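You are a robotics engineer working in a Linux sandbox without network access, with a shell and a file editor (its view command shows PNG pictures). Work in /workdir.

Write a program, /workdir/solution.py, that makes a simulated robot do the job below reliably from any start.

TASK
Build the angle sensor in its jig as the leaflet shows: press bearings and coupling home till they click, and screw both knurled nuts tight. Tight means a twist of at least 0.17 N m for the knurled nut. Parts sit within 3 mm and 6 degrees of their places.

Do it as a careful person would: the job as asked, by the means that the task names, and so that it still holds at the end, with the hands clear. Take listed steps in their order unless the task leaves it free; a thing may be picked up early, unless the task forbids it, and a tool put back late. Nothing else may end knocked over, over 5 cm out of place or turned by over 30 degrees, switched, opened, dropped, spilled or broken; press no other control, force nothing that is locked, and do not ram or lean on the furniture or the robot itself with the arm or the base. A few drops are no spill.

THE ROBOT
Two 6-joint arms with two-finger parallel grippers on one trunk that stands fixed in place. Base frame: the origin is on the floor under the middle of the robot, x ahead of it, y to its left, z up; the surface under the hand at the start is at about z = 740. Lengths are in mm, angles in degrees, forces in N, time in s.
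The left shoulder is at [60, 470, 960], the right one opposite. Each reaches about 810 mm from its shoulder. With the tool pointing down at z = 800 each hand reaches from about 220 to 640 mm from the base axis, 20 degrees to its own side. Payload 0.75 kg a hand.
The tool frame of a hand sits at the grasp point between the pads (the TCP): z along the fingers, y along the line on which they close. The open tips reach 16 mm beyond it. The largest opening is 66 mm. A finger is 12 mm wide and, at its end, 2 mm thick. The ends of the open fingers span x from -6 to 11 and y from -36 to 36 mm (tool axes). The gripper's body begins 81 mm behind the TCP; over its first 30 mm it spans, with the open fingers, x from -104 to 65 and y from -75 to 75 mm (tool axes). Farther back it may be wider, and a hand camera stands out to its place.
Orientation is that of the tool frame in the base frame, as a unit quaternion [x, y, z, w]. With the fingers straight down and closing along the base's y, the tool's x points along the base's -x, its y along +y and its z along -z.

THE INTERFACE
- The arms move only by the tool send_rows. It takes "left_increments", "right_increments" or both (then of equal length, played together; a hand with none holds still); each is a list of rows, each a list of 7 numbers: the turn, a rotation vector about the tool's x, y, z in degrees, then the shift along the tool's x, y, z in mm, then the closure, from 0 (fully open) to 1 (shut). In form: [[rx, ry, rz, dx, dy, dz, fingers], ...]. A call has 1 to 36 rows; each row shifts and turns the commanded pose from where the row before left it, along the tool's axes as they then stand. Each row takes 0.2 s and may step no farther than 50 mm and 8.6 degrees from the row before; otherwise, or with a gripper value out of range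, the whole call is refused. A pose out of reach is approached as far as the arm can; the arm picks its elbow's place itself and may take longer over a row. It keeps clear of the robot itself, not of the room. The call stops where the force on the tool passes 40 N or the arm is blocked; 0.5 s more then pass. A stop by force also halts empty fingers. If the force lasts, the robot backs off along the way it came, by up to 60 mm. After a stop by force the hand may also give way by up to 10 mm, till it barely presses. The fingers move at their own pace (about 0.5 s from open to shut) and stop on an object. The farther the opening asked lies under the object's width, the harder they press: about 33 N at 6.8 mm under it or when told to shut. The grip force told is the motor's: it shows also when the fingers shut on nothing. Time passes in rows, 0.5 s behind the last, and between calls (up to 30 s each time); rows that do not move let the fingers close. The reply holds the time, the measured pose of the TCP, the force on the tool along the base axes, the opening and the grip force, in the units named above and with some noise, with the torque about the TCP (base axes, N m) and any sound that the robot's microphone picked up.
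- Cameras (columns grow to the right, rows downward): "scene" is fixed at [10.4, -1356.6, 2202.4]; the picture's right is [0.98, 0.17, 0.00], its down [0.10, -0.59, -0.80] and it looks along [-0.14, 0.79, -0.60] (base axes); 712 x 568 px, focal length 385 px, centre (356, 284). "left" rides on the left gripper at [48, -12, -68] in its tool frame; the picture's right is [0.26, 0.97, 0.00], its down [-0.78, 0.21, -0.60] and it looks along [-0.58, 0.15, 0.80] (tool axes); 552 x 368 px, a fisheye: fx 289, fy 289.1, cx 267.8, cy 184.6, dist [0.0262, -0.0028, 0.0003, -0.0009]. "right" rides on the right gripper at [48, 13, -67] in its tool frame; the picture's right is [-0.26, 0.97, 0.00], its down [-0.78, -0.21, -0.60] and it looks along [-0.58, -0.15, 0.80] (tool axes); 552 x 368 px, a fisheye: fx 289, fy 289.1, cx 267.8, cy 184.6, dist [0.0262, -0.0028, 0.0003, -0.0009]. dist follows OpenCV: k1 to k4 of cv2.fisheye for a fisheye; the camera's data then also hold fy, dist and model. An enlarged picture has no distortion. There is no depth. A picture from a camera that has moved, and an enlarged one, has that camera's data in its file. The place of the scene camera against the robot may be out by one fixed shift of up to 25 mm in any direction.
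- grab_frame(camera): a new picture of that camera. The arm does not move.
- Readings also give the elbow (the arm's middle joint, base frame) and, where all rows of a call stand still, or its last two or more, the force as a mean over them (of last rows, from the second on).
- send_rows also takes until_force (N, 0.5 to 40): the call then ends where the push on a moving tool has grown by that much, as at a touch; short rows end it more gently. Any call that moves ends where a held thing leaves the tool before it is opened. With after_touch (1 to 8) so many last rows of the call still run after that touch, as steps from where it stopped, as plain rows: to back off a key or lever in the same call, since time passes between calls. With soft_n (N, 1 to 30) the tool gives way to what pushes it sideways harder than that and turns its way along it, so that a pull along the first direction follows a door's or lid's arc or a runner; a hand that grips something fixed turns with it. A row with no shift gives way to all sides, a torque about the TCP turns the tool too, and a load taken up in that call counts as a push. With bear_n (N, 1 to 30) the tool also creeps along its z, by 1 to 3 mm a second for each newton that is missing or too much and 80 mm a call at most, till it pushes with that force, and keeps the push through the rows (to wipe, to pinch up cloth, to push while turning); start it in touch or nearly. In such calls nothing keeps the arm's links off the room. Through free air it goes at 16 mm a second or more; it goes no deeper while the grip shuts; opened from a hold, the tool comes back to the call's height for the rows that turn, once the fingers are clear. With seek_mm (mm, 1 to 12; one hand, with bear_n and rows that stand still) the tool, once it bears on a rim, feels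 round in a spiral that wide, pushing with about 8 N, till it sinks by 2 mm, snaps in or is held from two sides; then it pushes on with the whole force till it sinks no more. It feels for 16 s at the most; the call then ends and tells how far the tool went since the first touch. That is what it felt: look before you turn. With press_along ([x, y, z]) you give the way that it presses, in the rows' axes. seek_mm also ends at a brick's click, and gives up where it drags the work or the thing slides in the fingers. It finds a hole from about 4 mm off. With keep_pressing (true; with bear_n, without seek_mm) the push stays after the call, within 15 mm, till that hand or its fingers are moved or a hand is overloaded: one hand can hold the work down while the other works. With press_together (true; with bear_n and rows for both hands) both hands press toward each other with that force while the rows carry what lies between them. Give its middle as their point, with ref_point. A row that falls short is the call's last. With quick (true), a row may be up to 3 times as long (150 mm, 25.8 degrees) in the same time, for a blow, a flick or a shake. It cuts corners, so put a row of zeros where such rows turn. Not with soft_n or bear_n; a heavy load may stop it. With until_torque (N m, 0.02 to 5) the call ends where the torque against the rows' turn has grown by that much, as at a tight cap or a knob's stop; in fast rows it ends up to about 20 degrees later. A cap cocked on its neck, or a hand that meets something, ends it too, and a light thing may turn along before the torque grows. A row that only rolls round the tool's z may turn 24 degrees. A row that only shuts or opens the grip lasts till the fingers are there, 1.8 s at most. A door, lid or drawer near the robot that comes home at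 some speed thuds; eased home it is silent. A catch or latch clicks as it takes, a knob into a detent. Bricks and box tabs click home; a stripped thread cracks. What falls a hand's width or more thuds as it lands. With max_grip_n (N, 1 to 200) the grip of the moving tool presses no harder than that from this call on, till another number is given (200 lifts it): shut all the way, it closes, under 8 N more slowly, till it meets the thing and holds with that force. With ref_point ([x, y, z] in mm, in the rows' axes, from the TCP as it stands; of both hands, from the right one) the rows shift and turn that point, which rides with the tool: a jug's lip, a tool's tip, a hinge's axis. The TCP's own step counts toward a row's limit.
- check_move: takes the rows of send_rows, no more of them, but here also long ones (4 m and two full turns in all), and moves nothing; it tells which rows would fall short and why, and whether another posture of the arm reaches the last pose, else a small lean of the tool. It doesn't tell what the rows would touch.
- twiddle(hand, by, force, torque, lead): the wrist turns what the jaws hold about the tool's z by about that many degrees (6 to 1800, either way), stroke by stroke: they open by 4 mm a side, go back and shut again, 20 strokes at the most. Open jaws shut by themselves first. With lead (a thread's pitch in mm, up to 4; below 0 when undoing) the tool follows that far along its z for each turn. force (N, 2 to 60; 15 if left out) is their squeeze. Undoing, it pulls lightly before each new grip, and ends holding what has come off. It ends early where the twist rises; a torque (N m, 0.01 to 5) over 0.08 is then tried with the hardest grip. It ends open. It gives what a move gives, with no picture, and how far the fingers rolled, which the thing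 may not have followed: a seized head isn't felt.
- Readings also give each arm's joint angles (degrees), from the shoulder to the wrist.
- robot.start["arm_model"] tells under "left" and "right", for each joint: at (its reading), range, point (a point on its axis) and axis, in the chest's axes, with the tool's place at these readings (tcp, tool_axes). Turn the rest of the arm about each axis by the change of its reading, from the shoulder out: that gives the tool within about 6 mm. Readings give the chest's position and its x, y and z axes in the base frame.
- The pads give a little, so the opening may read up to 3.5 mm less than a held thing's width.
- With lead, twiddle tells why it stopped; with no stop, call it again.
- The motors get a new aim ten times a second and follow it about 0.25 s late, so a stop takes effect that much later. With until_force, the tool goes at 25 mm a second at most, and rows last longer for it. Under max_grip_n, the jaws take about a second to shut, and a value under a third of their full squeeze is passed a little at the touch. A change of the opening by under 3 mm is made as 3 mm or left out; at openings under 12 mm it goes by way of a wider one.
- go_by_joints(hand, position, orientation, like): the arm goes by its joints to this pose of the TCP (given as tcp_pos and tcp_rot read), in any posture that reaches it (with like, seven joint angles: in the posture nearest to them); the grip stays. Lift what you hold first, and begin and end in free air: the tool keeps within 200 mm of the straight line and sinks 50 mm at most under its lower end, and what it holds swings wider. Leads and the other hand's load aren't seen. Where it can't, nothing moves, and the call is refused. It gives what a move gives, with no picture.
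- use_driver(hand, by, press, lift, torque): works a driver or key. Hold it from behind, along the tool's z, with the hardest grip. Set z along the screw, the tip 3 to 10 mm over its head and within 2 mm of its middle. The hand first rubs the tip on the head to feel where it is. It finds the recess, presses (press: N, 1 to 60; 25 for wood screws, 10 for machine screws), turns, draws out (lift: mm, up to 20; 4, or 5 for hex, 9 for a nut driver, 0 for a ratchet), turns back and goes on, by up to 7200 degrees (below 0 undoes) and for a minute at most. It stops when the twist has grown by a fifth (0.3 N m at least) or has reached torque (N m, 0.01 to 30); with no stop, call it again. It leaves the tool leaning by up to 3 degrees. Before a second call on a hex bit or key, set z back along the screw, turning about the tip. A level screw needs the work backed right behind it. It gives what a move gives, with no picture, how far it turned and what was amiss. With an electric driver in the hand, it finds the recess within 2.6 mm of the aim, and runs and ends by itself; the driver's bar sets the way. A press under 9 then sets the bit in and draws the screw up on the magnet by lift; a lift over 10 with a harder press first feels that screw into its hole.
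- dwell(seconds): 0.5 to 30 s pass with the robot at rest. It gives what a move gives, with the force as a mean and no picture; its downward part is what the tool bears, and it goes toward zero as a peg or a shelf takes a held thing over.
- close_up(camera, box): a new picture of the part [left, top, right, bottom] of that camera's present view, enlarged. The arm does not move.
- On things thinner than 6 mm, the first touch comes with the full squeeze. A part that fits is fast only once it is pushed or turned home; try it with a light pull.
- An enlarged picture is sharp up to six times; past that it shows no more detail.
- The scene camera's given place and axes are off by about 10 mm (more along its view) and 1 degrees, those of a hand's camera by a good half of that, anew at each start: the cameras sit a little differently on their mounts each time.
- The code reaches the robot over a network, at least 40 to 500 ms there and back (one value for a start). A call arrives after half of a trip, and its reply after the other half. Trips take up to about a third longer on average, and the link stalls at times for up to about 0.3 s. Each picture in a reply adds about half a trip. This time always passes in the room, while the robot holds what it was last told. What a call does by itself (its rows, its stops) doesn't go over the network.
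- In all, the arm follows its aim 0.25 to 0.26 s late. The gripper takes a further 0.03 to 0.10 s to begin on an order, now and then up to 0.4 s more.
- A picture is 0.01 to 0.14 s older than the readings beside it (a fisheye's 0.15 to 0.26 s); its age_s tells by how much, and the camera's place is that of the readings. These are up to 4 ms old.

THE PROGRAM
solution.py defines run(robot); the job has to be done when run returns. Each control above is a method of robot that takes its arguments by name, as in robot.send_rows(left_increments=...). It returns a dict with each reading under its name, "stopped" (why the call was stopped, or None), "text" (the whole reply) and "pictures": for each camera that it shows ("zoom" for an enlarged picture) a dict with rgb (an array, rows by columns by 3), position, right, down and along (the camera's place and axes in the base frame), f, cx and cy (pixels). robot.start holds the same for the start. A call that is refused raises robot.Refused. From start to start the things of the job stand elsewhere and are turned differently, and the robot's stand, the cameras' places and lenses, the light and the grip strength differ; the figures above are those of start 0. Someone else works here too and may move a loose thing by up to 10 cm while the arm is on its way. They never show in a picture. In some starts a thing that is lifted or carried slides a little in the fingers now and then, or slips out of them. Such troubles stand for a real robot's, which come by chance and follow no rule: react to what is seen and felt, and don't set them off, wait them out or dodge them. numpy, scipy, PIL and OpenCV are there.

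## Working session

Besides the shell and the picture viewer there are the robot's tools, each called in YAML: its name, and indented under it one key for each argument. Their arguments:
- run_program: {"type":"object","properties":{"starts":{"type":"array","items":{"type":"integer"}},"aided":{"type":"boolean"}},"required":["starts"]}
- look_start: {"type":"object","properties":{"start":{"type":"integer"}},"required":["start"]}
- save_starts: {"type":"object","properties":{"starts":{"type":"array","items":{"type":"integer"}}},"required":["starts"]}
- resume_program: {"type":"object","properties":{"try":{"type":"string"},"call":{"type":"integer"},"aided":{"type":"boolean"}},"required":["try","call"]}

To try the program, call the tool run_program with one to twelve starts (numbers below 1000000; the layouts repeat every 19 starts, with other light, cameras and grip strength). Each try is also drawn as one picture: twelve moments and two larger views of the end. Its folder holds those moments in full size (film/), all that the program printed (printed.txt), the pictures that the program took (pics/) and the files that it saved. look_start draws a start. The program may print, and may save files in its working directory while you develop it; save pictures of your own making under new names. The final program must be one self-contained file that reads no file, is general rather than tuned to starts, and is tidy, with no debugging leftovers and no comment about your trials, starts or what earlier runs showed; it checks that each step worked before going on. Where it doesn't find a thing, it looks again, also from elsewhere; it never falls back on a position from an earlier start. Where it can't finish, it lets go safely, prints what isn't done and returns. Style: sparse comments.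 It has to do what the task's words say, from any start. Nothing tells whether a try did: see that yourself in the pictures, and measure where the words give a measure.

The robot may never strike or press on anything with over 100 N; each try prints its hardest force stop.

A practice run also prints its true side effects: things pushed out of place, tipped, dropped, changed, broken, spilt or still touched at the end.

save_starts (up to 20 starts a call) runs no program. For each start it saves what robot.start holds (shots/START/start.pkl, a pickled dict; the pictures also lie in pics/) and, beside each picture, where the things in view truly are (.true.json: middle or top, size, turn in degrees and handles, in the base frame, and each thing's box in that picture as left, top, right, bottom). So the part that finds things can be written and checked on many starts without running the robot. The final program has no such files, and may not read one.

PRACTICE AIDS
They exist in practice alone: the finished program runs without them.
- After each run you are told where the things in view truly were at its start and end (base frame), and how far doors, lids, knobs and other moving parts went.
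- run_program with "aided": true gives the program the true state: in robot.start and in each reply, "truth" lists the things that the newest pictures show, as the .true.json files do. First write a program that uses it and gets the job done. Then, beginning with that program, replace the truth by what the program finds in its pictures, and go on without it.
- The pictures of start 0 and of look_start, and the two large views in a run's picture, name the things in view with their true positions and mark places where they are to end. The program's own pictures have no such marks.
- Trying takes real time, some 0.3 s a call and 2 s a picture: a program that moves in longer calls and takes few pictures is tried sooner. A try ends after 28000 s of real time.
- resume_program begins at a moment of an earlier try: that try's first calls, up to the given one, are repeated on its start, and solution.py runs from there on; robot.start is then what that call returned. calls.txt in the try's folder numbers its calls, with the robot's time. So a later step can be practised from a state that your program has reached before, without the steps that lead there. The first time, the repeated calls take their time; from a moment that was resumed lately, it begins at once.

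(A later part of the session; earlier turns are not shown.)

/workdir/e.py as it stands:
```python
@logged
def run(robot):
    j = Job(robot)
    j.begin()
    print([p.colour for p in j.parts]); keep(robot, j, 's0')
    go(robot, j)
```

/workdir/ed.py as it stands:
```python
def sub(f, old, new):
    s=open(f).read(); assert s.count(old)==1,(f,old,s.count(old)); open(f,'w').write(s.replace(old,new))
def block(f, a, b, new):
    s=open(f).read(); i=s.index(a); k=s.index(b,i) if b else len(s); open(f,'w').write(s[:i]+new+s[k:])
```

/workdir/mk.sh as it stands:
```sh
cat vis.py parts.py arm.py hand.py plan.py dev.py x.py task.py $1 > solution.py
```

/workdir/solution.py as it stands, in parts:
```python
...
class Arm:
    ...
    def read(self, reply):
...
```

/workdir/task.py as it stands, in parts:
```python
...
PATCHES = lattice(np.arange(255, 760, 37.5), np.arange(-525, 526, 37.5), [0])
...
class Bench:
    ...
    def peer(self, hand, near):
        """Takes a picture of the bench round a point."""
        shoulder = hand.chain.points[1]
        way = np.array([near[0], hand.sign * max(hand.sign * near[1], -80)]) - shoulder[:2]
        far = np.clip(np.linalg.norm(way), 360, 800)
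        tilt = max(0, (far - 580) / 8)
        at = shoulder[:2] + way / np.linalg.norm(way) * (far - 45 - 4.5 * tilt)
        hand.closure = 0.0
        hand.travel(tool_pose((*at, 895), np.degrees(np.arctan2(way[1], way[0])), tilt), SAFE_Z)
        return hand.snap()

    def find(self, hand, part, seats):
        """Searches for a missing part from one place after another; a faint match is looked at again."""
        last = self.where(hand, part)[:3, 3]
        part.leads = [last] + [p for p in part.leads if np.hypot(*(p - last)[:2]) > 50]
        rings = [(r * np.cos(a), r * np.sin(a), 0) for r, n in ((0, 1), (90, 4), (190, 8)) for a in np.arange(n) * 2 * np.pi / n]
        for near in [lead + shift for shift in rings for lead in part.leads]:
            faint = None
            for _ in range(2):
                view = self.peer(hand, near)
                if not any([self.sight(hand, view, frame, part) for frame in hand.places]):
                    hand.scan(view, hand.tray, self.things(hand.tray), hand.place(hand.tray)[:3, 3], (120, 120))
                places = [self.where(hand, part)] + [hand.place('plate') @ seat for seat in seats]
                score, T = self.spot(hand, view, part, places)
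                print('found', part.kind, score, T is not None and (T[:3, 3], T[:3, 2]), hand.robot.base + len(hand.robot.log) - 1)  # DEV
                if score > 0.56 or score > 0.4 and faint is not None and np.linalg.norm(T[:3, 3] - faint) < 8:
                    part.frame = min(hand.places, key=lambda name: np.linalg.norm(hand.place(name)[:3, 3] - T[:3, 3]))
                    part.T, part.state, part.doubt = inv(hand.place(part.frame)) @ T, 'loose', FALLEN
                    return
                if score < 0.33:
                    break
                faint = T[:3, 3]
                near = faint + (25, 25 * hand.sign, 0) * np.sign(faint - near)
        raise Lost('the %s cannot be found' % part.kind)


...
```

```bash
cd /workdir && cat > e_2.py <<'E'
from ed import *
sub('task.py','''        shoulder = hand.chain.points[1]
        way = np.array''','''        shoulder, near = hand.chain.points[1], np.clip(near, PATCHES.min(0), PATCHES.max(0))
        way = np.array''')
sub('task.py','score > 0.56 or score > 0.4 and','score > 0.53 or score > 0.38 and')
sub('task.py','if score < 0.33:','if score < 0.3:')
E
python3 e_2.py; sh mk.sh e.py; python3 -c "
import ast;ast.parse(open('solution.py').read())"; python3 -m pyflakes solution.py 2>&1 | head; cat /tmp/ev7_043_start25.txt | cut -c1-220 | head -40
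```

```text
python3.13: No module named pyflakes
t164 167 [([563.0, 113.0, 757.0], 69)]
  sight coil tray share 0.78 odd 2.3 [ 0.17 -0.86 -0.12 -0.15  0.01 -0.15] [0.18 0.11 0.21 0.1  0.09 0.09]
  sight plate share 0.49 odd 0.2 [ 0.01  0.13 -0.2   0.03 -0.01 -0.01] [0.37 0.37 0.49 0.13 0.13 0.17]
t164 170 [([563.0, 113.0, 757.0], 69)]
  sight coil tray share 0.71 odd 0.6 [ 0.26  0.25 -0.03  0.06 -0.   -0.05] [0.2  0.15 0.3  0.1  0.11 0.09]
  sight plate share 0.57 odd 8.6 [-0.82 -0.78 -0.22 -0.03  0.19 -0.04] [0.15 0.14 0.24 0.1  0.11 0.1 ]
t164 173 [([563.0, 113.0, 757.0], 69)]
  sight coil tray share 0.73 odd 0.5 [ 0.01 -0.31  0.   -0.09 -0.01 -0.05] [0.12 0.11 0.22 0.1  0.11 0.08]
  sight plate share 0.56 odd 0.6 [ 0.08  0.06 -0.37  0.04  0.    0.02] [0.34 0.23 0.34 0.12 0.12 0.12]
t164 176 [([563.0, 113.0, 757.0], 69)]
  sight coil tray share 0.75 odd 0.5 [ 0.04  0.18 -0.11  0.05 -0.   -0.02] [0.21 0.18 0.34 0.1  0.12 0.1 ]
  sight plate share 0.58 odd 3.3 [-0.42 -0.29  0.06 -0.06  0.11 -0.08] [0.11 0.16 0.21 0.1  0.11 0.09]
t164 179 [([563.0, 113.0, 757.0], 69)]
  sight coil tray share 0.76 odd 1.2 [ 0.19 -0.42  0.   -0.12  0.   -0.06] [0.2  0.11 0.22 0.09 0.1  0.09]
  sight plate share 0.00 odd 0.0 [0. 0. 0. 0. 0. 0.] [0.58 0.22 0.53 0.12 0.12 0.13]
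```

run_program:
  starts: [30,31,32,33,34,35,36,37,38,39,40,41]
  aided: true

```text
start 30: the program ran to its end; ended at 1398 s after 715 calls; force stops 0; side effects: none; picture: runs/044_start30/film.png
truly, at the start (base frame, mm): red coil middle [522.0, 326.0, 759.0], turned -98.0 degrees; yellow coil middle [594.0, 384.0, 759.0], turned -98.0 degrees; blue coil middle [532.0, 393.0, 759.0], turned -98.0 degrees; red coil middle [574.0, 249.0, 759.0], turned -98.0 degrees; yellow coil middle [512.0, 258.0, 759.0], turned -98.0 degrees; blue coil middle [584.0, 316.0, 759.0], turned -98.0 degrees; sensor rotor middle [647.0, -213.0, 784.0], turned -102.0 degrees; brass collar middle [568.0, -248.0, 751.0], turned -102.0 degrees; bearing bridge middle [701.0, -296.0, 752.0], turned -102.0 degrees; white pillar middle [626.0, -311.0, 767.0], turned -102.0 degrees; white pillar middle [615.0, -365.0, 767.0], turned -102.0 degrees; ball bearing middle [653.0, 347.0, 750.0], turned -98.0 degrees; knurled nut middle [557.0, -299.0, 753.0], turned -102.0 degrees; ball bearing middle [641.0, 268.0, 750.0], turned -98.0 degrees; knurled nut middle [546.0, -353.0, 753.0], turned -102.0 degrees; shaft coupling middle [580.0, -191.0, 759.0], turned -102.0 degrees
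truly, at the end (base frame, mm): red coil middle [557.0, -31.0, 773.0], turned -55.0 degrees; yellow coil middle [503.0, 0.0, 773.0], turned -57.0 degrees; blue coil middle [521.0, -31.0, 773.0], turned -64.0 degrees; red coil middle [521.0, 31.0, 773.0], turned -161.0 degrees; blue coil middle [557.0, 31.0, 773.0], turned -105.0 degrees; sensor rotor middle [539.0, 0.0, 797.0], turned -127.0 degrees; bearing bridge middle [540.0, 0.0, 808.0], turned -89.0 degrees; white pillar middle [539.0, -63.0, 781.0], turned -34.0 degrees; white pillar middle [539.0, 64.0, 781.0], turned -28.0 degrees; knurled nut middle [540.0, -64.0, 817.0], turned -150.0 degrees; ball bearing middle [540.0, 0.0, 815.0], turned -95.0 degrees; knurled nut middle [540.0, 64.0, 817.0], turned -123.0 degrees; shaft coupling middle [539.0, 0.0, 835.0], turned -30.0 degrees; coil holder middle [580.0, 317.0, 743.0], turned -98.0 degrees; rotor parts holder middle [628.0, -281.0, 748.0], turned -102.0 degrees; stator plate middle [540.0, 0.0, 784.0], turned -90.0 degrees
calls 715 real 2424 cpu 71

start 31: the program ran to its end; ended at 1408 s after 800 calls; force stops 0; side effects: none; picture: runs/044_start31/film.png
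truly, at the start (base frame, mm): red coil middle [452.0, 240.0, 759.0], turned -86.0 degrees; yellow coil middle [509.0, 312.0, 759.0], turned -86.0 degrees; blue coil middle [447.0, 307.0, 759.0], turned -86.0 degrees; red coil middle [518.0, 176.0, 759.0], turned -86.0 degrees; yellow coil middle [456.0, 172.0, 759.0], turned -86.0 degrees; blue coil middle [514.0, 244.0, 759.0], turned -86.0 degrees; sensor rotor middle [630.0, -209.0, 784.0], turned -96.0 degrees; brass collar middle [555.0, -252.0, 751.0], turned -96.0 degrees; bearing bridge middle [692.0, -286.0, 752.0], turned -96.0 degrees; white pillar middle [619.0, -308.0, 767.0], turned -96.0 degrees; white pillar middle [614.0, -363.0, 767.0], turned -96.0 degrees; ball bearing middle [575.0, 288.0, 750.0], turned -86.0 degrees; knurled nut middle [550.0, -303.0, 753.0], turned -96.0 degrees; ball bearing middle [580.0, 208.0, 750.0], turned -86.0 degrees; knurled nut middle [544.0, -359.0, 753.0], turned -96.0 degrees; shaft coupling middle [561.0, -194.0, 759.0], turned -96.0 degrees
truly, at the end (base frame, mm): red coil middle [558.0, -31.0, 773.0], turned -16.0 degrees; yellow coil middle [504.0, 0.0, 773.0], turned -26.0 degrees; blue coil middle [522.0, -31.0, 773.0], turned -25.0 degrees; red coil middle [523.0, 31.0, 773.0], turned -140.0 degrees; blue coil middle [558.0, 31.0, 773.0], turned 170.0 degrees; sensor rotor middle [540.0, 0.0, 797.0], turned -36.0 degrees; bearing bridge middle [540.0, 0.0, 808.0], turned -90.0 degrees; white pillar middle [539.0, -64.0, 781.0], turned -99.0 degrees; white pillar middle [540.0, 64.0, 781.0], turned -26.0 degrees; knurled nut middle [540.0, -64.0, 817.0], turned -131.0 degrees; ball bearing middle [540.0, 0.0, 815.0], turned -61.0 degrees; knurled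 nut middle [540.0, 64.0, 817.0], turned -124.0 degrees; shaft coupling middle [540.0, 0.0, 835.0], turned -65.0 degrees; coil holder middle [510.0, 243.0, 743.0], turned -86.0 degrees; rotor parts holder middle [616.0, -279.0, 748.0], turned -96.0 degrees; stator plate middle [540.0, 0.0, 784.0], turned -90.0 degrees
calls 800 real 2489 cpu 108

start 32: the program ran to its end; ended at 1565 s after 793 calls; force stops 0; side effects: none; picture: runs/044_start32/film.png
truly, at the start (base frame, mm): red coil middle [537.0, 301.0, 759.0], turned -95.0 degrees; yellow coil middle [605.0, 364.0, 759.0], turned -95.0 degrees; blue coil middle [543.0, 369.0, 759.0], turned -95.0 degrees; red coil middle [593.0, 228.0, 759.0], turned -95.0 degrees; yellow coil middle [531.0, 234.0, 759.0], turned -95.0 degrees; blue coil middle [599.0, 296.0, 759.0], turned -95.0 degrees; sensor rotor middle [516.0, -201.0, 784.0], turned -86.0 degrees; brass collar middle [449.0, -256.0, 751.0], turned -86.0 degrees; bearing bridge middle [590.0, -267.0, 752.0], turned -86.0 degrees; white pillar middle [522.0, -301.0, 767.0], turned -86.0 degrees; white pillar middle [525.0, -356.0, 767.0], turned -86.0 degrees; ball bearing middle [666.0, 330.0, 750.0], turned -95.0 degrees; knurled nut middle [452.0, -308.0, 753.0], turned -86.0 degrees; ball bearing middle [659.0, 250.0, 750.0], turned -95.0 degrees; knurled nut middle [456.0, -363.0, 753.0], turned -86.0 degrees; shaft coupling middle [445.0, -198.0, 759.0], turned -86.0 degrees
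truly, at the end (base frame, mm): red coil middle [558.0, -31.0, 773.0], turned -167.0 degrees; yellow coil middle [504.0, 1.0, 773.0], turned -150.0 degrees; blue coil middle [522.0, -31.0, 773.0], turned 170.0 degrees; red coil middle [522.0, 32.0, 773.0], turned -71.0 degrees; blue coil middle [558.0, 31.0, 773.0], turned 165.0 degrees; sensor rotor middle [540.0, 0.0, 797.0], turned 3.0 degrees; bearing bridge middle [540.0, 0.0, 808.0], turned -90.0 degrees; white pillar middle [540.0, -63.0, 781.0], turned -13.0 degrees; white pillar middle [540.0, 64.0, 781.0], turned -97.0 degrees; knurled nut middle [540.0, -64.0, 817.0], turned -11.0 degrees; ball bearing middle [540.0, 0.0, 815.0], turned -91.0 degrees; knurled nut middle [540.0, 64.0, 817.0], turned 8.0 degrees; shaft coupling middle [540.0, 0.0, 835.0], turned -115.0 degrees; rotor parts holder middle [515.0, -271.0, 748.0], turned -86.0 degrees; coil holder middle [595.0, 296.0, 743.0], turned -95.0 degrees; stator plate middle [540.0, 0.0, 784.0], turned -90.0 degrees
calls 793 real 2548 cpu 81

start 33: the program ran to its end; ended at 1684 s after 795 calls; force stops 0; side effects: none; picture: runs/044_start33/film.png
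truly, at the start (base frame, mm): red coil middle [437.0, 288.0, 759.0], turned -76.0 degrees; yellow coil middle [482.0, 369.0, 759.0], turned -76.0 degrees; blue coil middle [421.0, 355.0, 759.0], turned -76.0 degrees; red coil middle [513.0, 237.0, 759.0], turned -76.0 degrees; yellow coil middle [453.0, 222.0, 759.0], turned -76.0 degrees; blue coil middle [497.0, 303.0, 759.0], turned -76.0 degrees; sensor rotor middle [635.0, -200.0, 784.0], turned -103.0 degrees; brass collar middle [555.0, -234.0, 751.0], turned -103.0 degrees; bearing bridge middle [687.0, -284.0, 752.0], turned -103.0 degrees; white pillar middle [612.0, -298.0, 767.0], turned -103.0 degrees; white pillar middle [600.0, -352.0, 767.0], turned -103.0 degrees; ball bearing middle [550.0, 357.0, 750.0], turned -76.0 degrees; knurled nut middle [544.0, -284.0, 753.0], turned -103.0 degrees; ball bearing middle [569.0, 279.0, 750.0], turned -76.0 degrees; knurled nut middle [531.0, -339.0, 753.0], turned -103.0 degrees; shaft coupling middle [568.0, -177.0, 759.0], turned -103.0 degrees
truly, at the end (base frame, mm): red coil middle [557.0, -32.0, 773.0], turned -15.0 degrees; yellow coil middle [503.0, 0.0, 773.0], turned -6.0 degrees; blue coil middle [521.0, -32.0, 773.0], turned -37.0 degrees; red coil middle [522.0, 31.0, 773.0], turned -30.0 degrees; blue coil middle [557.0, 31.0, 773.0], turned 175.0 degrees; sensor rotor middle [540.0, 0.0, 797.0], turned -128.0 degrees; bearing bridge middle [540.0, 0.0, 808.0], turned -90.0 degrees; white pillar middle [540.0, -64.0, 781.0], turned -54.0 degrees; white pillar middle [539.0, 64.0, 781.0], turned -29.0 degrees; knurled nut middle [540.0, -64.0, 817.0], turned -136.0 degrees; ball bearing middle [540.0, 0.0, 815.0], turned -71.0 degrees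; knurled nut middle [540.0, 64.0, 817.0], turned -133.0 degrees; shaft coupling middle [540.0, 0.0, 835.0], turned -38.0 degrees; coil holder middle [494.0, 302.0, 743.0], turned -76.0 degrees; rotor parts holder middle [614.0, -268.0, 748.0], turned -103.0 degrees; stator plate middle [540.0, 0.0, 784.0], turned -90.0 degrees
calls 795 real 2688 cpu 76

start 34: the program ran to its end; ended at 1408 s after 820 calls; force stops 0; side effects: none; picture: runs/044_start34/film.png
truly, at the start (base frame, mm): red coil middle [502.0, 273.0, 759.0], turned -93.0 degrees; blue coil middle [505.0, 341.0, 759.0], turned -93.0 degrees; red coil middle [560.0, 202.0, 759.0], turned -93.0 degrees; yellow coil middle [498.0, 205.0, 759.0], turned -93.0 degrees; blue coil middle [564.0, 270.0, 759.0], turned -93.0 degrees; sensor rotor middle [551.0, -240.0, 784.0], turned -84.0 degrees; brass collar middle [486.0, -297.0, 751.0], turned -84.0 degrees; bearing bridge middle [628.0, -302.0, 752.0], turned -84.0 degrees; white pillar middle [561.0, -339.0, 767.0], turned -84.0 degrees; white pillar middle [567.0, -394.0, 767.0], turned -84.0 degrees; ball bearing middle [629.0, 307.0, 750.0], turned -93.0 degrees; knurled nut middle [492.0, -349.0, 753.0], turned -84.0 degrees; ball bearing middle [626.0, 227.0, 750.0], turned -93.0 degrees; knurled nut middle [498.0, -404.0, 753.0], turned -84.0 degrees; shaft coupling middle [480.0, -239.0, 759.0], turned -84.0 degrees; stator plate middle [540.0, 0.0, 784.0], turned -90.0 degrees
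truly, at the end (base frame, mm): red coil middle [558.0, -31.0, 773.0], turned -45.0 degrees; yellow coil middle [505.0, 1.0, 773.0], turned -26.0 degrees; blue coil middle [523.0, -31.0, 773.0], turned -65.0 degrees; red coil middle [523.0, 32.0, 773.0], turned -60.0 degrees; blue coil middle [559.0, 32.0, 773.0], turned -99.0 degrees; sensor rotor middle [541.0, 0.0, 797.0], turned 2.0 degrees; bearing bridge middle [541.0, 0.0, 808.0], turned -90.0 degrees; white pillar middle [541.0, 64.0, 781.0], turned -12.0 degrees; white pillar middle [540.0, -63.0, 781.0], turned -4.0 degrees; knurled nut middle [541.0, -63.0, 817.0], turned 22.0 degrees; ball bearing middle [541.0, 0.0, 815.0], turned -113.0 degrees; knurled nut middle [540.0, 65.0, 817.0], turned -103.0 degrees; shaft coupling middle [541.0, 0.0, 835.0], turned -145.0 degrees; rotor parts holder middle [553.0, -310.0, 748.0], turned -84.0 degrees; coil holder middle [560.0, 270.0, 743.0], turned -93.0 degrees; stator plate middle [540.0, 1.0, 784.0], turned -90.0 degrees
calls 820 real 2568 cpu 87

start 35: the program ran to its end; ended at 1564 s after 770 calls; force stops 0; side effects: none; picture: runs/044_start35/film.png
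truly, at the start (base frame, mm): red coil middle [571.0, 253.0, 759.0], turned -77.0 degrees; yellow coil middle [616.0, 333.0, 759.0], turned -77.0 degrees; red coil middle [646.0, 201.0, 759.0], turned -77.0 degrees; yellow coil middle [586.0, 187.0, 759.0], turned -77.0 degrees; blue coil middle [631.0, 267.0, 759.0], turned -77.0 degrees; sensor rotor middle [508.0, -206.0, 784.0], turned -118.0 degrees; brass collar middle [423.0, -217.0, 751.0], turned -118.0 degrees; bearing bridge middle [537.0, -301.0, 752.0], turned -118.0 degrees; white pillar middle [461.0, -294.0, 767.0], turned -118.0 degrees; white pillar middle [435.0, -343.0, 767.0], turned -118.0 degrees; ball bearing middle [685.0, 320.0, 750.0], turned -77.0 degrees; knurled nut middle [398.0, -263.0, 753.0], turned -118.0 degrees; ball bearing middle [702.0, 242.0, 750.0], turned -77.0 degrees; knurled nut middle [372.0, -312.0, 753.0], turned -118.0 degrees; shaft coupling middle [450.0, -166.0, 759.0], turned -118.0 degrees; rotor parts holder middle [470.0, -265.0, 748.0], turned -118.0 degrees
truly, at the end (base frame, mm): red coil middle [557.0, -32.0, 773.0], turned -46.0 degrees; blue coil middle [521.0, -32.0, 773.0], turned -68.0 degrees; red coil middle [521.0, 30.0, 773.0], turned -90.0 degrees; yellow coil middle [504.0, -1.0, 773.0], turned -31.0 degrees; blue coil middle [557.0, 31.0, 773.0], turned -171.0 degrees; sensor rotor middle [540.0, -1.0, 797.0], turned -62.0 degrees; bearing bridge middle [540.0, 0.0, 808.0], turned -90.0 degrees; white pillar middle [539.0, -65.0, 781.0], turned -5.0 degrees; white pillar middle [540.0, 63.0, 781.0], turned -23.0 degrees; knurled nut middle [540.0, -64.0, 817.0], turned -5.0 degrees; ball bearing middle [540.0, 0.0, 815.0], turned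 -92.0 degrees; knurled nut middle [540.0, 64.0, 817.0], turned -180.0 degrees; shaft coupling middle [539.0, -1.0, 836.0], turned -155.0 degrees; rotor parts holder middle [470.0, -265.0, 748.0], turned -118.0 degrees; coil holder middle [627.0, 266.0, 743.0], turned -77.0 degrees; stator plate middle [540.0, 0.0, 784.0], turned -90.0 degrees
calls 770 real 2646 cpu 74

start 36: the program ran to its end; ended at 1361 s after 727 calls; force stops 0; side effects: none; picture: runs/044_start36/film.png
truly, at the start (base frame, mm): red coil middle [492.0, 291.0, 759.0], turned -63.0 degrees; yellow coil middle [517.0, 379.0, 759.0], turned -63.0 degrees; blue coil middle [461.0, 351.0, 759.0], turned -63.0 degrees; red coil middle [578.0, 258.0, 759.0], turned -63.0 degrees; yellow coil middle [523.0, 230.0, 759.0], turned -63.0 degrees; blue coil middle [547.0, 319.0, 759.0], turned -63.0 degrees; sensor rotor middle [566.0, -259.0, 784.0], turned -91.0 degrees; brass collar middle [494.0, -307.0, 751.0], turned -91.0 degrees; bearing bridge middle [634.0, -330.0, 752.0], turned -91.0 degrees; white pillar middle [563.0, -359.0, 767.0], turned -91.0 degrees; white pillar middle [562.0, -414.0, 767.0], turned -91.0 degrees; ball bearing middle [586.0, 383.0, 750.0], turned -63.0 degrees; knurled nut middle [493.0, -359.0, 753.0], turned -91.0 degrees; ball bearing middle [622.0, 312.0, 750.0], turned -63.0 degrees; knurled nut middle [492.0, -415.0, 753.0], turned -91.0 degrees; shaft coupling middle [496.0, -249.0, 759.0], turned -91.0 degrees
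truly, at the end (base frame, mm): red coil middle [558.0, -31.0, 773.0], turned -22.0 degrees; blue coil middle [522.0, -31.0, 773.0], turned 4.0 degrees; red coil middle [522.0, 32.0, 773.0], turned -121.0 degrees; yellow coil middle [504.0, 1.0, 773.0], turned -6.0 degrees; blue coil middle [558.0, 31.0, 773.0], turned -70.0 degrees; sensor rotor middle [540.0, 0.0, 797.0], turned -131.0 degrees; bearing bridge middle [540.0, 0.0, 808.0], turned -90.0 degrees; white pillar middle [539.0, -64.0, 781.0], turned -11.0 degrees; white pillar middle [540.0, 64.0, 781.0], turned -114.0 degrees; ball bearing middle [540.0, 0.0, 765.0], turned -36.0 degrees; knurled nut middle [540.0, -64.0, 817.0], turned 20.0 degrees; ball bearing middle [540.0, 0.0, 815.0], turned -74.0 degrees; knurled nut middle [540.0, 64.0, 817.0], turned -117.0 degrees; shaft coupling middle [539.0, 0.0, 835.0], turned -12.0 degrees; coil holder middle [544.0, 317.0, 743.0], turned -63.0 degrees; rotor parts holder middle [558.0, -329.0, 748.0], turned -91.0 degrees
calls 727 real 2484 cpu 75

start 37: the program ran to its end; ended at 1405 s after 749 calls; force stops 0; side effects: none; picture: runs/044_start37/film.png
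truly, at the start (base frame, mm): red coil middle [425.0, 251.0, 759.0], turned -64.0 degrees; yellow coil middle [450.0, 339.0, 759.0], turned -64.0 degrees; blue coil middle [395.0, 312.0, 759.0], turned -64.0 degrees; red coil middle [510.0, 217.0, 759.0], turned -64.0 degrees; yellow coil middle [455.0, 190.0, 759.0], turned -64.0 degrees; blue coil middle [480.0, 278.0, 759.0], turned -64.0 degrees; sensor rotor middle [477.0, -236.0, 784.0], turned -90.0 degrees; brass collar middle [406.0, -286.0, 751.0], turned -90.0 degrees; bearing bridge middle [546.0, -307.0, 752.0], turned -90.0 degrees; white pillar middle [476.0, -336.0, 767.0], turned -90.0 degrees; white pillar middle [476.0, -391.0, 767.0], turned -90.0 degrees; ball bearing middle [520.0, 342.0, 750.0], turned -64.0 degrees; knurled nut middle [406.0, -338.0, 753.0], turned -90.0 degrees; ball bearing middle [555.0, 271.0, 750.0], turned -64.0 degrees; knurled nut middle [406.0, -394.0, 753.0], turned -90.0 degrees; shaft coupling middle [407.0, -228.0, 759.0], turned -90.0 degrees
truly, at the end (base frame, mm): red coil middle [558.0, -31.0, 773.0], turned -135.0 degrees; yellow coil middle [505.0, 0.0, 773.0], turned 25.0 degrees; blue coil middle [522.0, -31.0, 773.0], turned -161.0 degrees; red coil middle [523.0, 31.0, 773.0], turned -11.0 degrees; blue coil middle [559.0, 31.0, 773.0], turned -51.0 degrees; sensor rotor middle [540.0, 0.0, 797.0], turned 11.0 degrees; bearing bridge middle [541.0, 0.0, 808.0], turned -90.0 degrees; white pillar middle [540.0, -64.0, 781.0], turned 40.0 degrees; white pillar middle [541.0, 64.0, 781.0], turned -113.0 degrees; knurled nut middle [540.0, 64.0, 817.0], turned 16.0 degrees; ball bearing middle [541.0, 0.0, 815.0], turned -3.0 degrees; knurled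 nut middle [540.0, -64.0, 817.0], turned 50.0 degrees; shaft coupling middle [540.0, 0.0, 835.0], turned -15.0 degrees; rotor parts holder middle [471.0, -306.0, 748.0], turned -90.0 degrees; coil holder middle [477.0, 276.0, 743.0], turned -64.0 degrees; stator plate middle [540.0, 0.0, 784.0], turned -90.0 degrees
calls 749 real 2483 cpu 92

start 38: the program ran to its end; ended at 1303 s after 772 calls; force stops 0; side effects: none; picture: runs/044_start38/film.png
truly, at the start (base frame, mm): red coil middle [402.0, 259.0, 759.0], turned -60.0 degrees; yellow coil middle [421.0, 349.0, 759.0], turned -60.0 degrees; blue coil middle [368.0, 318.0, 759.0], turned -60.0 degrees; red coil middle [490.0, 232.0, 759.0], turned -60.0 degrees; yellow coil middle [437.0, 201.0, 759.0], turned -60.0 degrees; blue coil middle [456.0, 291.0, 759.0], turned -60.0 degrees; sensor rotor middle [543.0, -230.0, 784.0], turned -68.0 degrees; brass collar middle [497.0, -303.0, 751.0], turned -68.0 degrees; bearing bridge middle [635.0, -268.0, 752.0], turned -68.0 degrees; white pillar middle [581.0, -323.0, 767.0], turned -68.0 degrees; white pillar middle [602.0, -373.0, 767.0], turned -68.0 degrees; knurled nut middle [517.0, -351.0, 753.0], turned -68.0 degrees; ball bearing middle [531.0, 289.0, 750.0], turned -60.0 degrees; knurled nut middle [539.0, -403.0, 753.0], turned -68.0 degrees; shaft coupling middle [475.0, -249.0, 759.0], turned -68.0 degrees; rotor parts holder middle [565.0, -297.0, 748.0], turned -68.0 degrees
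truly, at the end (base frame, mm): red coil middle [558.0, -31.0, 773.0], turned 30.0 degrees; yellow coil middle [504.0, 1.0, 773.0], turned 32.0 degrees; blue coil middle [522.0, -31.0, 773.0], turned -156.0 degrees; red coil middle [522.0, 32.0, 773.0], turned -5.0 degrees; blue coil middle [559.0, 31.0, 773.0], turned -46.0 degrees; sensor rotor middle [540.0, 0.0, 797.0], turned -16.0 degrees; bearing bridge middle [540.0, 0.0, 808.0], turned -90.0 degrees; white pillar middle [540.0, 64.0, 781.0], turned 8.0 degrees; white pillar middle [539.0, -63.0, 781.0], turned 7.0 degrees; knurled nut middle [540.0, -64.0, 817.0], turned 30.0 degrees; ball bearing middle [540.0, 0.0, 815.0], turned -55.0 degrees; knurled nut middle [540.0, 64.0, 817.0], turned -88.0 degrees; shaft coupling middle [540.0, 0.0, 835.0], turned -11.0 degrees; coil holder middle [452.0, 289.0, 743.0], turned -60.0 degrees; rotor parts holder middle [565.0, -297.0, 748.0], turned -68.0 degrees; stator plate middle [540.0, 0.0, 784.0], turned -90.0 degrees
calls 772 real 2400 cpu 78

start 39: the program ran to its end; ended at 1341 s after 762 calls; force stops 0; side effects: none; picture: runs/044_start39/film.png
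truly, at the start (base frame, mm): red coil middle [403.0, 236.0, 759.0], turned -88.0 degrees; yellow coil middle [463.0, 306.0, 759.0], turned -88.0 degrees; blue coil middle [401.0, 304.0, 759.0], turned -88.0 degrees; red coil middle [467.0, 170.0, 759.0], turned -88.0 degrees; yellow coil middle [405.0, 168.0, 759.0], turned -88.0 degrees; blue coil middle [465.0, 238.0, 759.0], turned -88.0 degrees; sensor rotor middle [519.0, -235.0, 784.0], turned -88.0 degrees; brass collar middle [451.0, -288.0, 751.0], turned -88.0 degrees; bearing bridge middle [591.0, -302.0, 752.0], turned -88.0 degrees; white pillar middle [523.0, -335.0, 767.0], turned -88.0 degrees; white pillar middle [525.0, -390.0, 767.0], turned -88.0 degrees; ball bearing middle [527.0, 280.0, 750.0], turned -88.0 degrees; knurled nut middle [453.0, -340.0, 753.0], turned -88.0 degrees; ball bearing middle [530.0, 200.0, 750.0], turned -88.0 degrees; knurled nut middle [455.0, -396.0, 753.0], turned -88.0 degrees; shaft coupling middle [448.0, -230.0, 759.0], turned -88.0 degrees
truly, at the end (base frame, mm): red coil middle [557.0, -31.0, 773.0], turned -12.0 degrees; yellow coil middle [503.0, 0.0, 773.0], turned -4.0 degrees; blue coil middle [521.0, -31.0, 773.0], turned 4.0 degrees; red coil middle [521.0, 31.0, 773.0], turned -20.0 degrees; blue coil middle [557.0, 31.0, 773.0], turned 172.0 degrees; sensor rotor middle [539.0, -1.0, 797.0], turned -4.0 degrees; bearing bridge middle [540.0, -1.0, 808.0], turned -89.0 degrees; white pillar middle [539.0, -64.0, 781.0], turned -8.0 degrees; white pillar middle [539.0, 63.0, 781.0], turned -116.0 degrees; knurled nut middle [540.0, -64.0, 817.0], turned 45.0 degrees; ball bearing middle [540.0, -1.0, 815.0], turned -152.0 degrees; knurled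 nut middle [540.0, 64.0, 817.0], turned 29.0 degrees; shaft coupling middle [539.0, -1.0, 835.0], turned -4.0 degrees; coil holder middle [461.0, 238.0, 743.0], turned -88.0 degrees; rotor parts holder middle [516.0, -305.0, 748.0], turned -88.0 degrees; stator plate middle [540.0, 0.0, 784.0], turned -90.0 degrees
calls 762 real 2428 cpu 85

start 40: the program ran to its end; ended at 1416 s after 712 calls; force stops 0; side effects: none; picture: runs/044_start40/film.png
truly, at the start (base frame, mm): red coil middle [522.0, 279.0, 759.0], turned -87.0 degrees; blue coil middle [519.0, 347.0, 759.0], turned -87.0 degrees; red coil middle [588.0, 214.0, 759.0], turned -87.0 degrees; yellow coil middle [526.0, 211.0, 759.0], turned -87.0 degrees; blue coil middle [584.0, 282.0, 759.0], turned -87.0 degrees; sensor rotor middle [485.0, -217.0, 784.0], turned -76.0 degrees; brass collar middle [430.0, -283.0, 751.0], turned -76.0 degrees; bearing bridge middle [570.0, -268.0, 752.0], turned -76.0 degrees; white pillar middle [510.0, -314.0, 767.0], turned -76.0 degrees; white pillar middle [523.0, -368.0, 767.0], turned -76.0 degrees; ball bearing middle [646.0, 325.0, 750.0], turned -87.0 degrees; knurled nut middle [442.0, -333.0, 753.0], turned -76.0 degrees; ball bearing middle [650.0, 246.0, 750.0], turned -87.0 degrees; knurled nut middle [456.0, -387.0, 753.0], turned -76.0 degrees; shaft coupling middle [416.0, -226.0, 759.0], turned -76.0 degrees; rotor parts holder middle [498.0, -286.0, 748.0], turned -76.0 degrees
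truly, at the end (base frame, mm): red coil middle [558.0, -32.0, 773.0], turned -145.0 degrees; yellow coil middle [504.0, -1.0, 773.0], turned -140.0 degrees; blue coil middle [522.0, -31.0, 773.0], turned -66.0 degrees; red coil middle [523.0, 31.0, 773.0], turned -60.0 degrees; blue coil middle [558.0, 30.0, 773.0], turned 175.0 degrees; sensor rotor middle [540.0, -1.0, 797.0], turned 25.0 degrees; bearing bridge middle [540.0, 0.0, 808.0], turned -90.0 degrees; white pillar middle [540.0, -65.0, 781.0], turned -9.0 degrees; white pillar middle [540.0, 63.0, 781.0], turned -108.0 degrees; knurled nut middle [441.0, -334.0, 753.0], turned -76.0 degrees; ball bearing middle [540.0, 0.0, 815.0], turned -72.0 degrees; shaft coupling middle [414.0, -227.0, 759.0], turned -76.0 degrees; stator plate middle [540.0, 0.0, 784.0], turned -90.0 degrees; coil holder middle [580.0, 282.0, 743.0], turned -87.0 degrees; rotor parts holder middle [496.0, -287.0, 748.0], turned -76.0 degrees; leaflet middle [861.0, 119.0, 873.0], turned -86.0 degrees
EXC ll last):
  File "solution.py", line 886, in run
    try: main(R)
         ~~~~^^^
  File "solution.py", line 1616, in run
    go(robot, j)
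    ~~^^^^^^^^^^
  File "solution.py", line 917, in go
    action(*args); keep(robot, j, 's%d' % (i + 1))
    ~~~~~~^^^^^^^
  File "solution.py", line 1509, in fit_nut
    self.persist(hand, self.screw, nut, 50)
    ~~~~~~~~~~~~^^^^^^^^^^^^^^^^^^^^^^^^^^^
  File "solution.py", line 1438, in persist
    return action(hand, *args)
  File "solution.py", line 1586, in screw
    raise Lost('a nut would not get tight')
<run_path>.Lost: a nut would not get tight

calls 712 real 1802 cpu 76

start 41: the program ran to its end; ended at 1676 s after 787 calls; force stops 0; side effects: none; picture: runs/044_start41/film.png
truly, at the start (base frame, mm): red coil middle [553.0, 330.0, 759.0], turned -123.0 degrees; yellow coil middle [642.0, 353.0, 759.0], turned -123.0 degrees; blue coil middle [590.0, 387.0, 759.0], turned -123.0 degrees; red coil middle [568.0, 239.0, 759.0], turned -123.0 degrees; yellow coil middle [516.0, 273.0, 759.0], turned -123.0 degrees; blue coil middle [605.0, 296.0, 759.0], turned -123.0 degrees; sensor rotor middle [503.0, -208.0, 784.0], turned -90.0 degrees; brass collar middle [433.0, -257.0, 751.0], turned -90.0 degrees; bearing bridge middle [572.0, -278.0, 752.0], turned -90.0 degrees; white pillar middle [502.0, -308.0, 767.0], turned -90.0 degrees; white pillar middle [502.0, -363.0, 767.0], turned -90.0 degrees; ball bearing middle [681.0, 295.0, 750.0], turned -123.0 degrees; knurled nut middle [432.0, -309.0, 753.0], turned -90.0 degrees; ball bearing middle [637.0, 228.0, 750.0], turned -123.0 degrees; knurled nut middle [432.0, -365.0, 753.0], turned -90.0 degrees; shaft coupling middle [433.0, -199.0, 759.0], turned -90.0 degrees
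truly, at the end (base frame, mm): red coil middle [558.0, -31.0, 773.0], turned 165.0 degrees; yellow coil middle [504.0, 1.0, 773.0], turned -73.0 degrees; blue coil middle [522.0, -31.0, 773.0], turned 135.0 degrees; red coil middle [522.0, 32.0, 773.0], turned -91.0 degrees; blue coil middle [558.0, 32.0, 773.0], turned -136.0 degrees; sensor rotor middle [540.0, 0.0, 797.0], turned -37.0 degrees; bearing bridge middle [540.0, 1.0, 808.0], turned -90.0 degrees; white pillar middle [540.0, -63.0, 781.0], turned 11.0 degrees; white pillar middle [540.0, 65.0, 781.0], turned -118.0 degrees; ball bearing middle [540.0, 1.0, 815.0], turned -104.0 degrees; knurled nut middle [540.0, -64.0, 817.0], turned 25.0 degrees; knurled nut middle [540.0, 64.0, 817.0], turned -119.0 degrees; shaft coupling middle [540.0, 0.0, 835.0], turned -36.0 degrees; rotor parts holder middle [497.0, -277.0, 748.0], turned -91.0 degrees; coil holder middle [602.0, 298.0, 743.0], turned -123.0 degrees; stator plate middle [540.0, 0.0, 784.0], turned -90.0 degrees
calls 787 real 2656 cpu 96
```

```bash
cd /workdir; for s in 30 31 32 33 34 35 36 37 38 39 40 41; do echo "=== $s"; grep 'Once more\|TWIST\|ALL DONE\|  stall' runs/044_start$s/out.txt | cut -c1-150 | sed 's/np.float64//g' | head -24; done
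```

```text
=== 30
  TWIST 0.3 0.0 [(0.23), (0.29)] 50.18921503541583
  TWIST 0.36 0.02 [(0.25), (0.28)] 50.11641040312679
ALL DONE 1398.1
=== 31
Once more, since the coil is not where it was
  stall [ 0.71 -0.65 45.75] [-0.15  0.13  0.1 ]
  stall [ 0.01 -0.08 48.14] [0.08 1.56 0.27]
Once more, since stopped in row 5 (right hand): the held thing left the tool; the commanded pose is now the measured one
  TWIST 0.3 0.0 [(0.26), (0.23)] 50.06411464410883
  TWIST 0.31 0.05 [(0.28), (0.3)] 50.280839827619616
ALL DONE 1407.8
=== 32
  stall [-0.72  0.38 28.75] [-0.82  4.06  0.48]
  TWIST 0.4 -0.02 [(0.19), (0.22)] 49.90851697869164
  TWIST 0.26 -0.02 [(0.24), (0.21)] 49.79424027185689
  TWIST 0.35 0.03 [(0.21), (0.26)] 50.25070210497927
  TWIST 0.28 0.03 [(0.23), (0.18)] 50.07215942134849
ALL DONE 1565.2
=== 33
  TWIST 0.37 -0.01 [(0.12), (0.08)] 50.07887846034214
  TWIST 0.45 0.02 [(0.1), (0.15)] 50.057667984150726
  TWIST 0.31 0.0 [(0.11), (0.15)] 49.96022850196914
  TWIST 0.34 0.04 [(0.15), (0.13)] 50.02966476966196
ALL DONE 1683.6
=== 34
Once more, since the coil is not where it was
  stall [-0.37 -0.36 50.21] [-0.4   0.41 -0.12]
  TWIST 0.21 -0.01 [(0.17), (0.2)] 49.96850208513604
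  TWIST 0.38 0.0 [(0.1), (0.15)] 49.9009272104787
  TWIST 0.35 -0.02 [(0.18), (0.1)] 49.897844752576475
  TWIST 0.35 0.06 [(0.34), (0.34)] 50.2555794002709
ALL DONE 1407.5
=== 35
  stall [ 0.27  2.21 30.23] [ 0.14  1.23 -0.13]
  TWIST 0.31 -0.02 [(0.28), (0.23)] 50.06779519382849
  TWIST 0.42 -0.01 [(0.26), (0.25)] 50.097805797926526
ALL DONE 1564.0
=== 36
  TWIST 0.34 -0.01 [(0.27), (0.23)] 50.354485793438926
  TWIST 0.32 -0.02 [(0.24), (0.31)] 50.07222858570185
ALL DONE 1361.0
=== 37
  TWIST 0.24 -0.02 [(0.2), (0.19)] 50.00402907555031
  TWIST 0.45 -0.01 [(0.1), (0.18)] 49.96052725580557
  TWIST 0.35 0.0 [(0.25), (0.28)] 50.1047846043798
ALL DONE 1404.9
=== 38
  TWIST 0.36 -0.01 [(0.34), (0.27)] 50.097672202560375
  TWIST 0.36 0.05 [(0.21), (0.26)] 49.954758444968775
  TWIST 0.31 0.01 [(0.22), (0.25)] 50.040509341274856
ALL DONE 1303.0
=== 39
  TWIST 0.31 0.01 [(0.3), (0.32)] 50.35385598755954
  TWIST 0.24 0.01 [(0.2), (0.19)] 50.03861162829628
  TWIST 0.32 0.01 [(0.03), (0.05)] 49.907277384685926
  TWIST 0.36 0.01 [(0.06), (0.05)] 49.87853314619895
ALL DONE 1340.9
=== 40
Once more, since the pillar is not on its seat
Once more, since stopped in row 14 (left hand): the held thing left the tool; the commanded pose is now the measured one
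=== 41
Once more, since the coil is not where it was
  stall [-0.51 -0.44  9.23] [ 0.05  2.23 -0.42]
  TWIST 0.29 -0.01 [(0.25), (0.19)] 50.22684430828144
  TWIST 0.42 0.01 [(0.32), (0.3)] 50.16546738636498
ALL DONE 1675.9
```

```bash
cd /workdir && awk '/MOUNT pillar/{c++} c>=1' runs/044_start40/out.txt | grep -v '  leg\|nut z\|sight plate share 0.[4-9]' | cut -c1-230 | head -120
```

```text
== MOUNT pillar None 523.6 312
plan pillar 6.48 [ 520.33 -356.35  747.08] [ 0.24  0.66 -0.71]
plan pillar 6.48 [ 505.92 -303.28  746.74] [ 0.55 -0.46 -0.7 ]
  sight kit tray share 0.68 odd 3.5 [-0.05 -0.55  0.5   0.05 -0.03  0.23] [0.13 0.17 0.13 0.09 0.08 0.08]
  examine 0.68 [ 0.07 -0.05  0.   -0.   -0.    0.  ]
  sight kit tray share 0.66 odd 1.2 [-0.29 -0.11  0.08  0.04 -0.01  0.1 ] [0.13 0.14 0.11 0.08 0.07 0.08]
  examine 0.70 [-0.04 -0.02  0.06 -0.01 -0.01  0.02]
  down t 540.4 miss [-0.96 -0.16 -0.69 -0.06  0.   -0.14] F [1.5 0.  1.5] gap 30.4 0.0  []
  shut t 541.9 miss [-1.15 -0.06 -0.8  -0.07  0.   -0.14] F [ 0.22 -0.25 -0.15] gap 14.7 30.3  []
  load share 0.70 [ 0.49 -0.47  0.31 -0.55 -0.9  -0.02] proof 54.8 54.8
  seat merit 3.83
  load share 0.66 [-0.21  0.01  0.01  0.16  0.24  0.  ] proof 50.7 50.7
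  load share 0.66 [-0.04  0.04  0.01  0.09  0.04  0.  ] proof 50.0 50.0
  hover [-0.49  0.82 63.6 ] 564.9
  lower to 55.3 extra 0.0 [-0.66 -1.06 57.46] F [-1.4 -2.3  3.5]
  lower to 55.3 extra 2.0 [ 0.09 -1.04 55.  ] F [-3.3 -4.5  0.7]
  lower to 47.0 extra 0.0 [ 0.57  0.29 48.42] F [1.4 1.7 1. ]
  lower to 40.4 extra 0.0 [ 1.26  0.04 43.9 ] F [-2.3 -3.3  0.9]
  lower to 35.9 extra 0.0 [ 0.1  -0.55 35.56] F [-1.8 -2.9  1.8]
  lower to 27.6 extra 0.0 [ 1.53  0.44 30.82] F [-5.9 -7.5  4.1]
  lower to 22.8 extra 0.0 [ 0.81 -0.61 23.19] F [3.4 5.4 1.5]
  lower to 15.2 extra 0.0 [ 0.57 -0.55 17.01] F [-3.9 -5.4  1.6]
  lower to 9.0 extra 0.0 [ 0.93 -0.79 10.06] F [-4.  -6.3  0.8]
  lower to 2.1 extra 0.0 [0.43 0.15 3.06] F [0.3 0.  1. ]
  lower to 0.0 extra 0.0 [0.62 0.44 2.71] F [-3.3 -4.7  1.4]
  lower to 0.0 extra 2.0 [ 0.72 -0.33 -0.02] F [1.1 1.2 0.9]
INSPECT pillar 0.15 [ 0.25 -0.16 16.22  1.3   1.74  0.  ] [([539.0, 64.0, 781.0], 0)]
Once more, since the pillar is not on its seat
TROUBLE [('pillar', 'missing')] 591.6 [524.74  72.49 869.04] 21.3 [('white pillar', [509.0, -315.0, 767.0], 0, -76.0), ('white pillar', [539.0, 64.0, 781.0], 0, -107.0)]
CHECKPOINT t352 call 352
  sight kit tray share 0.67 odd 0.4 [-0.19  0.43 -0.37  0.06  0.03  0.02] [0.48 0.37 0.54 0.15 0.15 0.15]
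  option share 0.58 proof 21.2 like 0.90 old 0.07 True [525.15  74.7  781.08] [-0.02 -0.02  1.  ]
  option share 0.37 proof 8.1 like 1.00 old 0.16 False [550.34 -56.16 767.51] [1.   0.04 0.  ]
  option share 0.30 proof 4.1 like 0.97 old 0.10 False [537.36  64.82 768.51] [0.73 0.69 0.01]
found pillar 0.6196282127640511 (array([525.5 ,  75.06, 760.09]), array([-0.02, -0.02,  1.  ])) 355
CHECKPOINT s10 call 355
== MOUNT pillar None 595.4 355
plan pillar 12.62 [ 504.66 -303.47  746.57] [ 0.37 -0.44 -0.82]
  sight kit tray share 0.78 odd 4.8 [-1.15  0.28  0.05 -0.09  0.16  0.02] [0.19 0.19 0.19 0.11 0.09 0.11]
  examine 0.60 [-0.23 -0.01 -0.01  0.   -0.01  0.02]
  sight kit tray share 0.73 odd 1.6 [-0.26 -0.29  0.09 -0.01 -0.03  0.02] [0.13 0.12 0.12 0.1  0.08 0.08]
  examine 0.52 [ 0.2  -0.01 -0.04  0.01 -0.02  0.06]
  down t 617.6 miss [-0.7  -0.29 -0.61  0.17  0.04  0.1 ] F [-3.3 -2.5  0.8] gap 30.1 0.1  []
  shut t 619.1 miss [-0.48 -0.09  0.15 -0.    0.1  -0.09] F [-2.22 -1.87 -0.12] gap 14.0 30.4  []
  load share 0.55 [ 0.44  0.16  0.73  0.14 -0.71  0.01] proof 39.1 39.1
  seat merit 8.85
  load share 0.75 [-0.15  0.06  0.06 -0.05  0.18 -0.  ] proof 63.8 63.8
  load share 0.73 [-0.06  0.04  0.02 -0.01  0.08  0.  ] proof 60.7 60.7
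  hover [-0.33  0.28 63.33] 634.7
  lower to 55.3 extra 0.0 [ 0.32  0.19 56.01] F [0.3 1.2 1.6]
  lower to 48.0 extra 0.0 [-0.16 -0.16 48.83] F [1.3 0.2 0.4]
  lower to 40.8 extra 0.0 [ 0.1  -0.34 42.84] F [0.4 2.  1.8]
  lower to 34.8 extra 0.0 [-0.22 -0.18 33.99] F [-2.4 -1.7  1.3]
  lower to 26.0 extra 0.0 [ 0.3  -0.21 26.31] F [0.6 0.8 1.1]
  lower to 18.3 extra 0.0 [ 0.02 -0.25 20.3 ] F [0.3 2.5 2.1]
  lower to 12.3 extra 0.0 [ 1.18  0.69 15.07] F [-3.2 -1.   1.5]
  lower to 7.1 extra 0.0 [1.17 0.37 8.08] F [-2.9 -2.3  2.3]
  lower to 0.1 extra 0.0 [-0.19 -0.28  1.51] F [-0.3  0.   2.5]
  lower to 0.0 extra 0.0 [-0.46 -0.09  1.21] F [-4.2 -5.   1.5]
  lower to 0.0 extra 1.2 [-0.1   0.07 -0.23] F [-3.9 -5.1  0.8]
INSPECT pillar 0.52 [ 0.04  0.02 -0.12 -0.16  0.42  0.  ] [([540.0, -64.0, 781.0], 0)]
CHECKPOINT s11 call 390
== MOUNT bridge None 658.4 390
plan bridge 12.05 [ 564.25 -256.8   746.49] [ 0.24  0.52 -0.82]
  sight kit tray share 0.78 odd 3.1 [-0.74 -0.05  0.01  0.03  0.17  0.09] [0.23 0.39 0.32 0.12 0.13 0.12]
  examine 0.69 [-0.25 -0.06 -0.02 -0.01  0.   -0.1 ]
  sight kit tray share 0.77 odd 3.1 [-0.43 -0.29  0.18  0.06 -0.04  0.09] [0.19 0.33 0.25 0.11 0.13 0.12]
  examine 0.61 [ 0.17  0.02 -0.11  0.01  0.02  0.03]
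  down t 672.8 miss [0.16 0.67 0.88 0.15 0.01 0.23] F [-3.4 -0.5  1.3] gap 45.1 0.0  []
  shut t 674.3 miss [ 1.79  0.53  1.14  0.05 -0.43  0.08] F [2.76 0.65 0.33] gap 36.4 29.7  []
  load share 0.58 [ 0.35  0.28  0.33 -0.19 -0.23  0.81] proof 71.1 71.1
  seat merit 8.57
  load share 0.60 [ 0.04  0.02 -0.04  0.1   0.05  0.18] proof 76.4 76.4
  load share 0.59 [ 0.03  0.02 -0.04 -0.09 -0.05 -0.01] proof 73.4 73.4
  hover [ 2.09  0.86 81.68] 695.2
  lower to 68.0 extra 0.0 [-0.14  0.31 65.92] F [-1.8 -1.5  0.4]
  load share 0.59 [-0.05  0.01  0.02  0.02 -0.01  0.09] proof 74.6 74.6
  hover [ 0.11  0.15 63.98] 702.9
  lower to 55.3 extra 0.0 [ 0.02 -0.96 54.86] F [0.7 0.1 0.8]
  lower to 46.9 extra 0.0 [ 0.28  0.44 47.74] F [-3.1 -3.2  0.2]
  lower to 42.0 extra 0.0 [ 0.78  0.08 42.23] F [-1.2 -1.   1.7]
INSPECT bridge 0.76 [ 0.26 -0.14  0.02 -0.44  0.95 -0.32] [([540.0, 0.0, 808.0], 0)]
CHECKPOINT s12 call 426
== MOUNT bearing None 713.1 426
plan bearing 11.94 [654.11 242.87 745.78] [ 0.44 -0.47 -0.77]
  sight coil tray share 0.76 odd 0.3 [ 0.   -0.12  0.16 -0.02  0.   -0.02] [0.31 0.37 0.33 0.12 0.13 0.14]
  examine 0.67 [-0.05 -0.2  -0.07  0.    0.    0.  ]
  sight coil tray share 0.73 odd 0.1 [ 0.02  0.04 -0.05  0.03 -0.01 -0.01] [0.34 0.39 0.26 0.11 0.12 0.15]
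  examine 0.63 [ 0.19  0.17 -0.04 -0.    0.    0.  ]
  down t 733.4 miss [ 0.41  0.27 -0.16  0.11 -0.05  0.11] F [ 3.  -0.5 -0.2] gap 43.8 0.1  []
  shut t 734.9 miss [ 0.51 -1.02  0.64 -0.07 -0.42 -0.2 ] F [ 2.07 -0.54  0.01] gap 28.3 30.4  []
  load share 0.68 [ 0.67 -0.85  0.99 -0.1  -0.13  0.  ] proof 67.8 67.8
  seat merit 8.71
  load share 0.72 [ 0.1  -0.13 -0.07 -0.31 -0.21  0.  ] proof 75.9 75.9
  load share 0.73 [ 0.14 -0.1  -0.05  0.04 -0.08  0.  ] proof 77.6 77.6
  hover [-0.21  0.13 78.81] 757.0
  lower to 68.0 extra 0.0 [-0.4   0.61 67.36] F [-1.2 -0.4  0.9]
  load share 0.61 [ 0.07 -0.11 -0.06 -0.01  0.09 -0.  ] proof 57.8 57.8
  hover [ 0.29  0.16 58.12] 761.2
  lower to 51.0 extra 0.0 [ 0.15 -0.13 52.27] F [ 1.  -2.3  1.3]
  lower to 51.0 extra 0.0 [ 0.22 -0.52 51.92] F [-2.3  1.3  0.6]
INSPECT bearing 0.73 [ 0.21 -0.18  0.13 -0.22 -0.36 -0.  ] [([540.0, 0.0, 808.0], 0), ([540.0, 0.0, 765.0], 0), ([540.0, 0.0, 816.0], 0)]
press 8.208070715636293 40 -30
  touch t 780.5 miss [ 0.81 -0.12  0.83 -0.09 -0.05  0.29] F [-1.6  0.9  3.4] gap 22.4 0.2  []
  push 6 t 782.0 miss [ 1.56 -0.74  1.04 -0.16 -0.29  0.27] F [-3.39  3.34  7.7 ] gap 22.4 0.4  []
     ([-126.0, -227.0, -14.0], 0) ([0.0, 0.0, 24.0], 1)
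  push 12 t 783.6 miss [ 1.45 -0.78  0.78 -0.3  -0.15  0.09] F [-1.61  2.48 13.73] gap 22.4 0.2  []
     ([-126.0, -227.0, -14.0], 0) ([0.0, 0.0, 24.0], 0)
  push 18 t 785.1 miss [ 1.53 -0.7   0.69 -0.41 -0.01  0.15] F [-2.09  2.85 17.84] gap 22.4 0.0  []
     ([-126.0, -227.0, -14.0], 0) ([0.0, 0.0, 24.0], 0)
  push 23 t 786.7 miss [ 1.38 -0.58 -0.22 -0.34  0.23  0.17] F [-0.91  1.52 20.63] gap 22.4 0.2  ['heard: snap']
     ([-126.0, -227.0, -14.0], 0) ([0.0, 0.0, 24.0], 0)
CHECKPOINT s13 call 476
== MOUNT nut None 788.8 476
plan nut 9.31 [ 452.34 -379.39  746.85] [ 0.3  -0.65 -0.7 ]
plan nut 9.31 [ 437.85 -325.3   746.48] [ 0.46 -0.55 -0.7 ]
  sight kit tray share 0.79 odd 1.2 [-0.46  0.13  0.09  0.01  0.04 -0.04] [0.31 0.31 0.39 0.16 0.1  0.13]
  examine 0.67 [-0.29  0.33 -0.01  0.   -0.    0.  ]
  sight kit tray share 0.71 odd 0.6 [-0.18  0.16  0.05  0.01  0.05  0.02] [0.29 0.27 0.33 0.15 0.1  0.13]
  examine 0.63 [ 0.16 -0.25 -0.02  0.01 -0.    0.  ]
```

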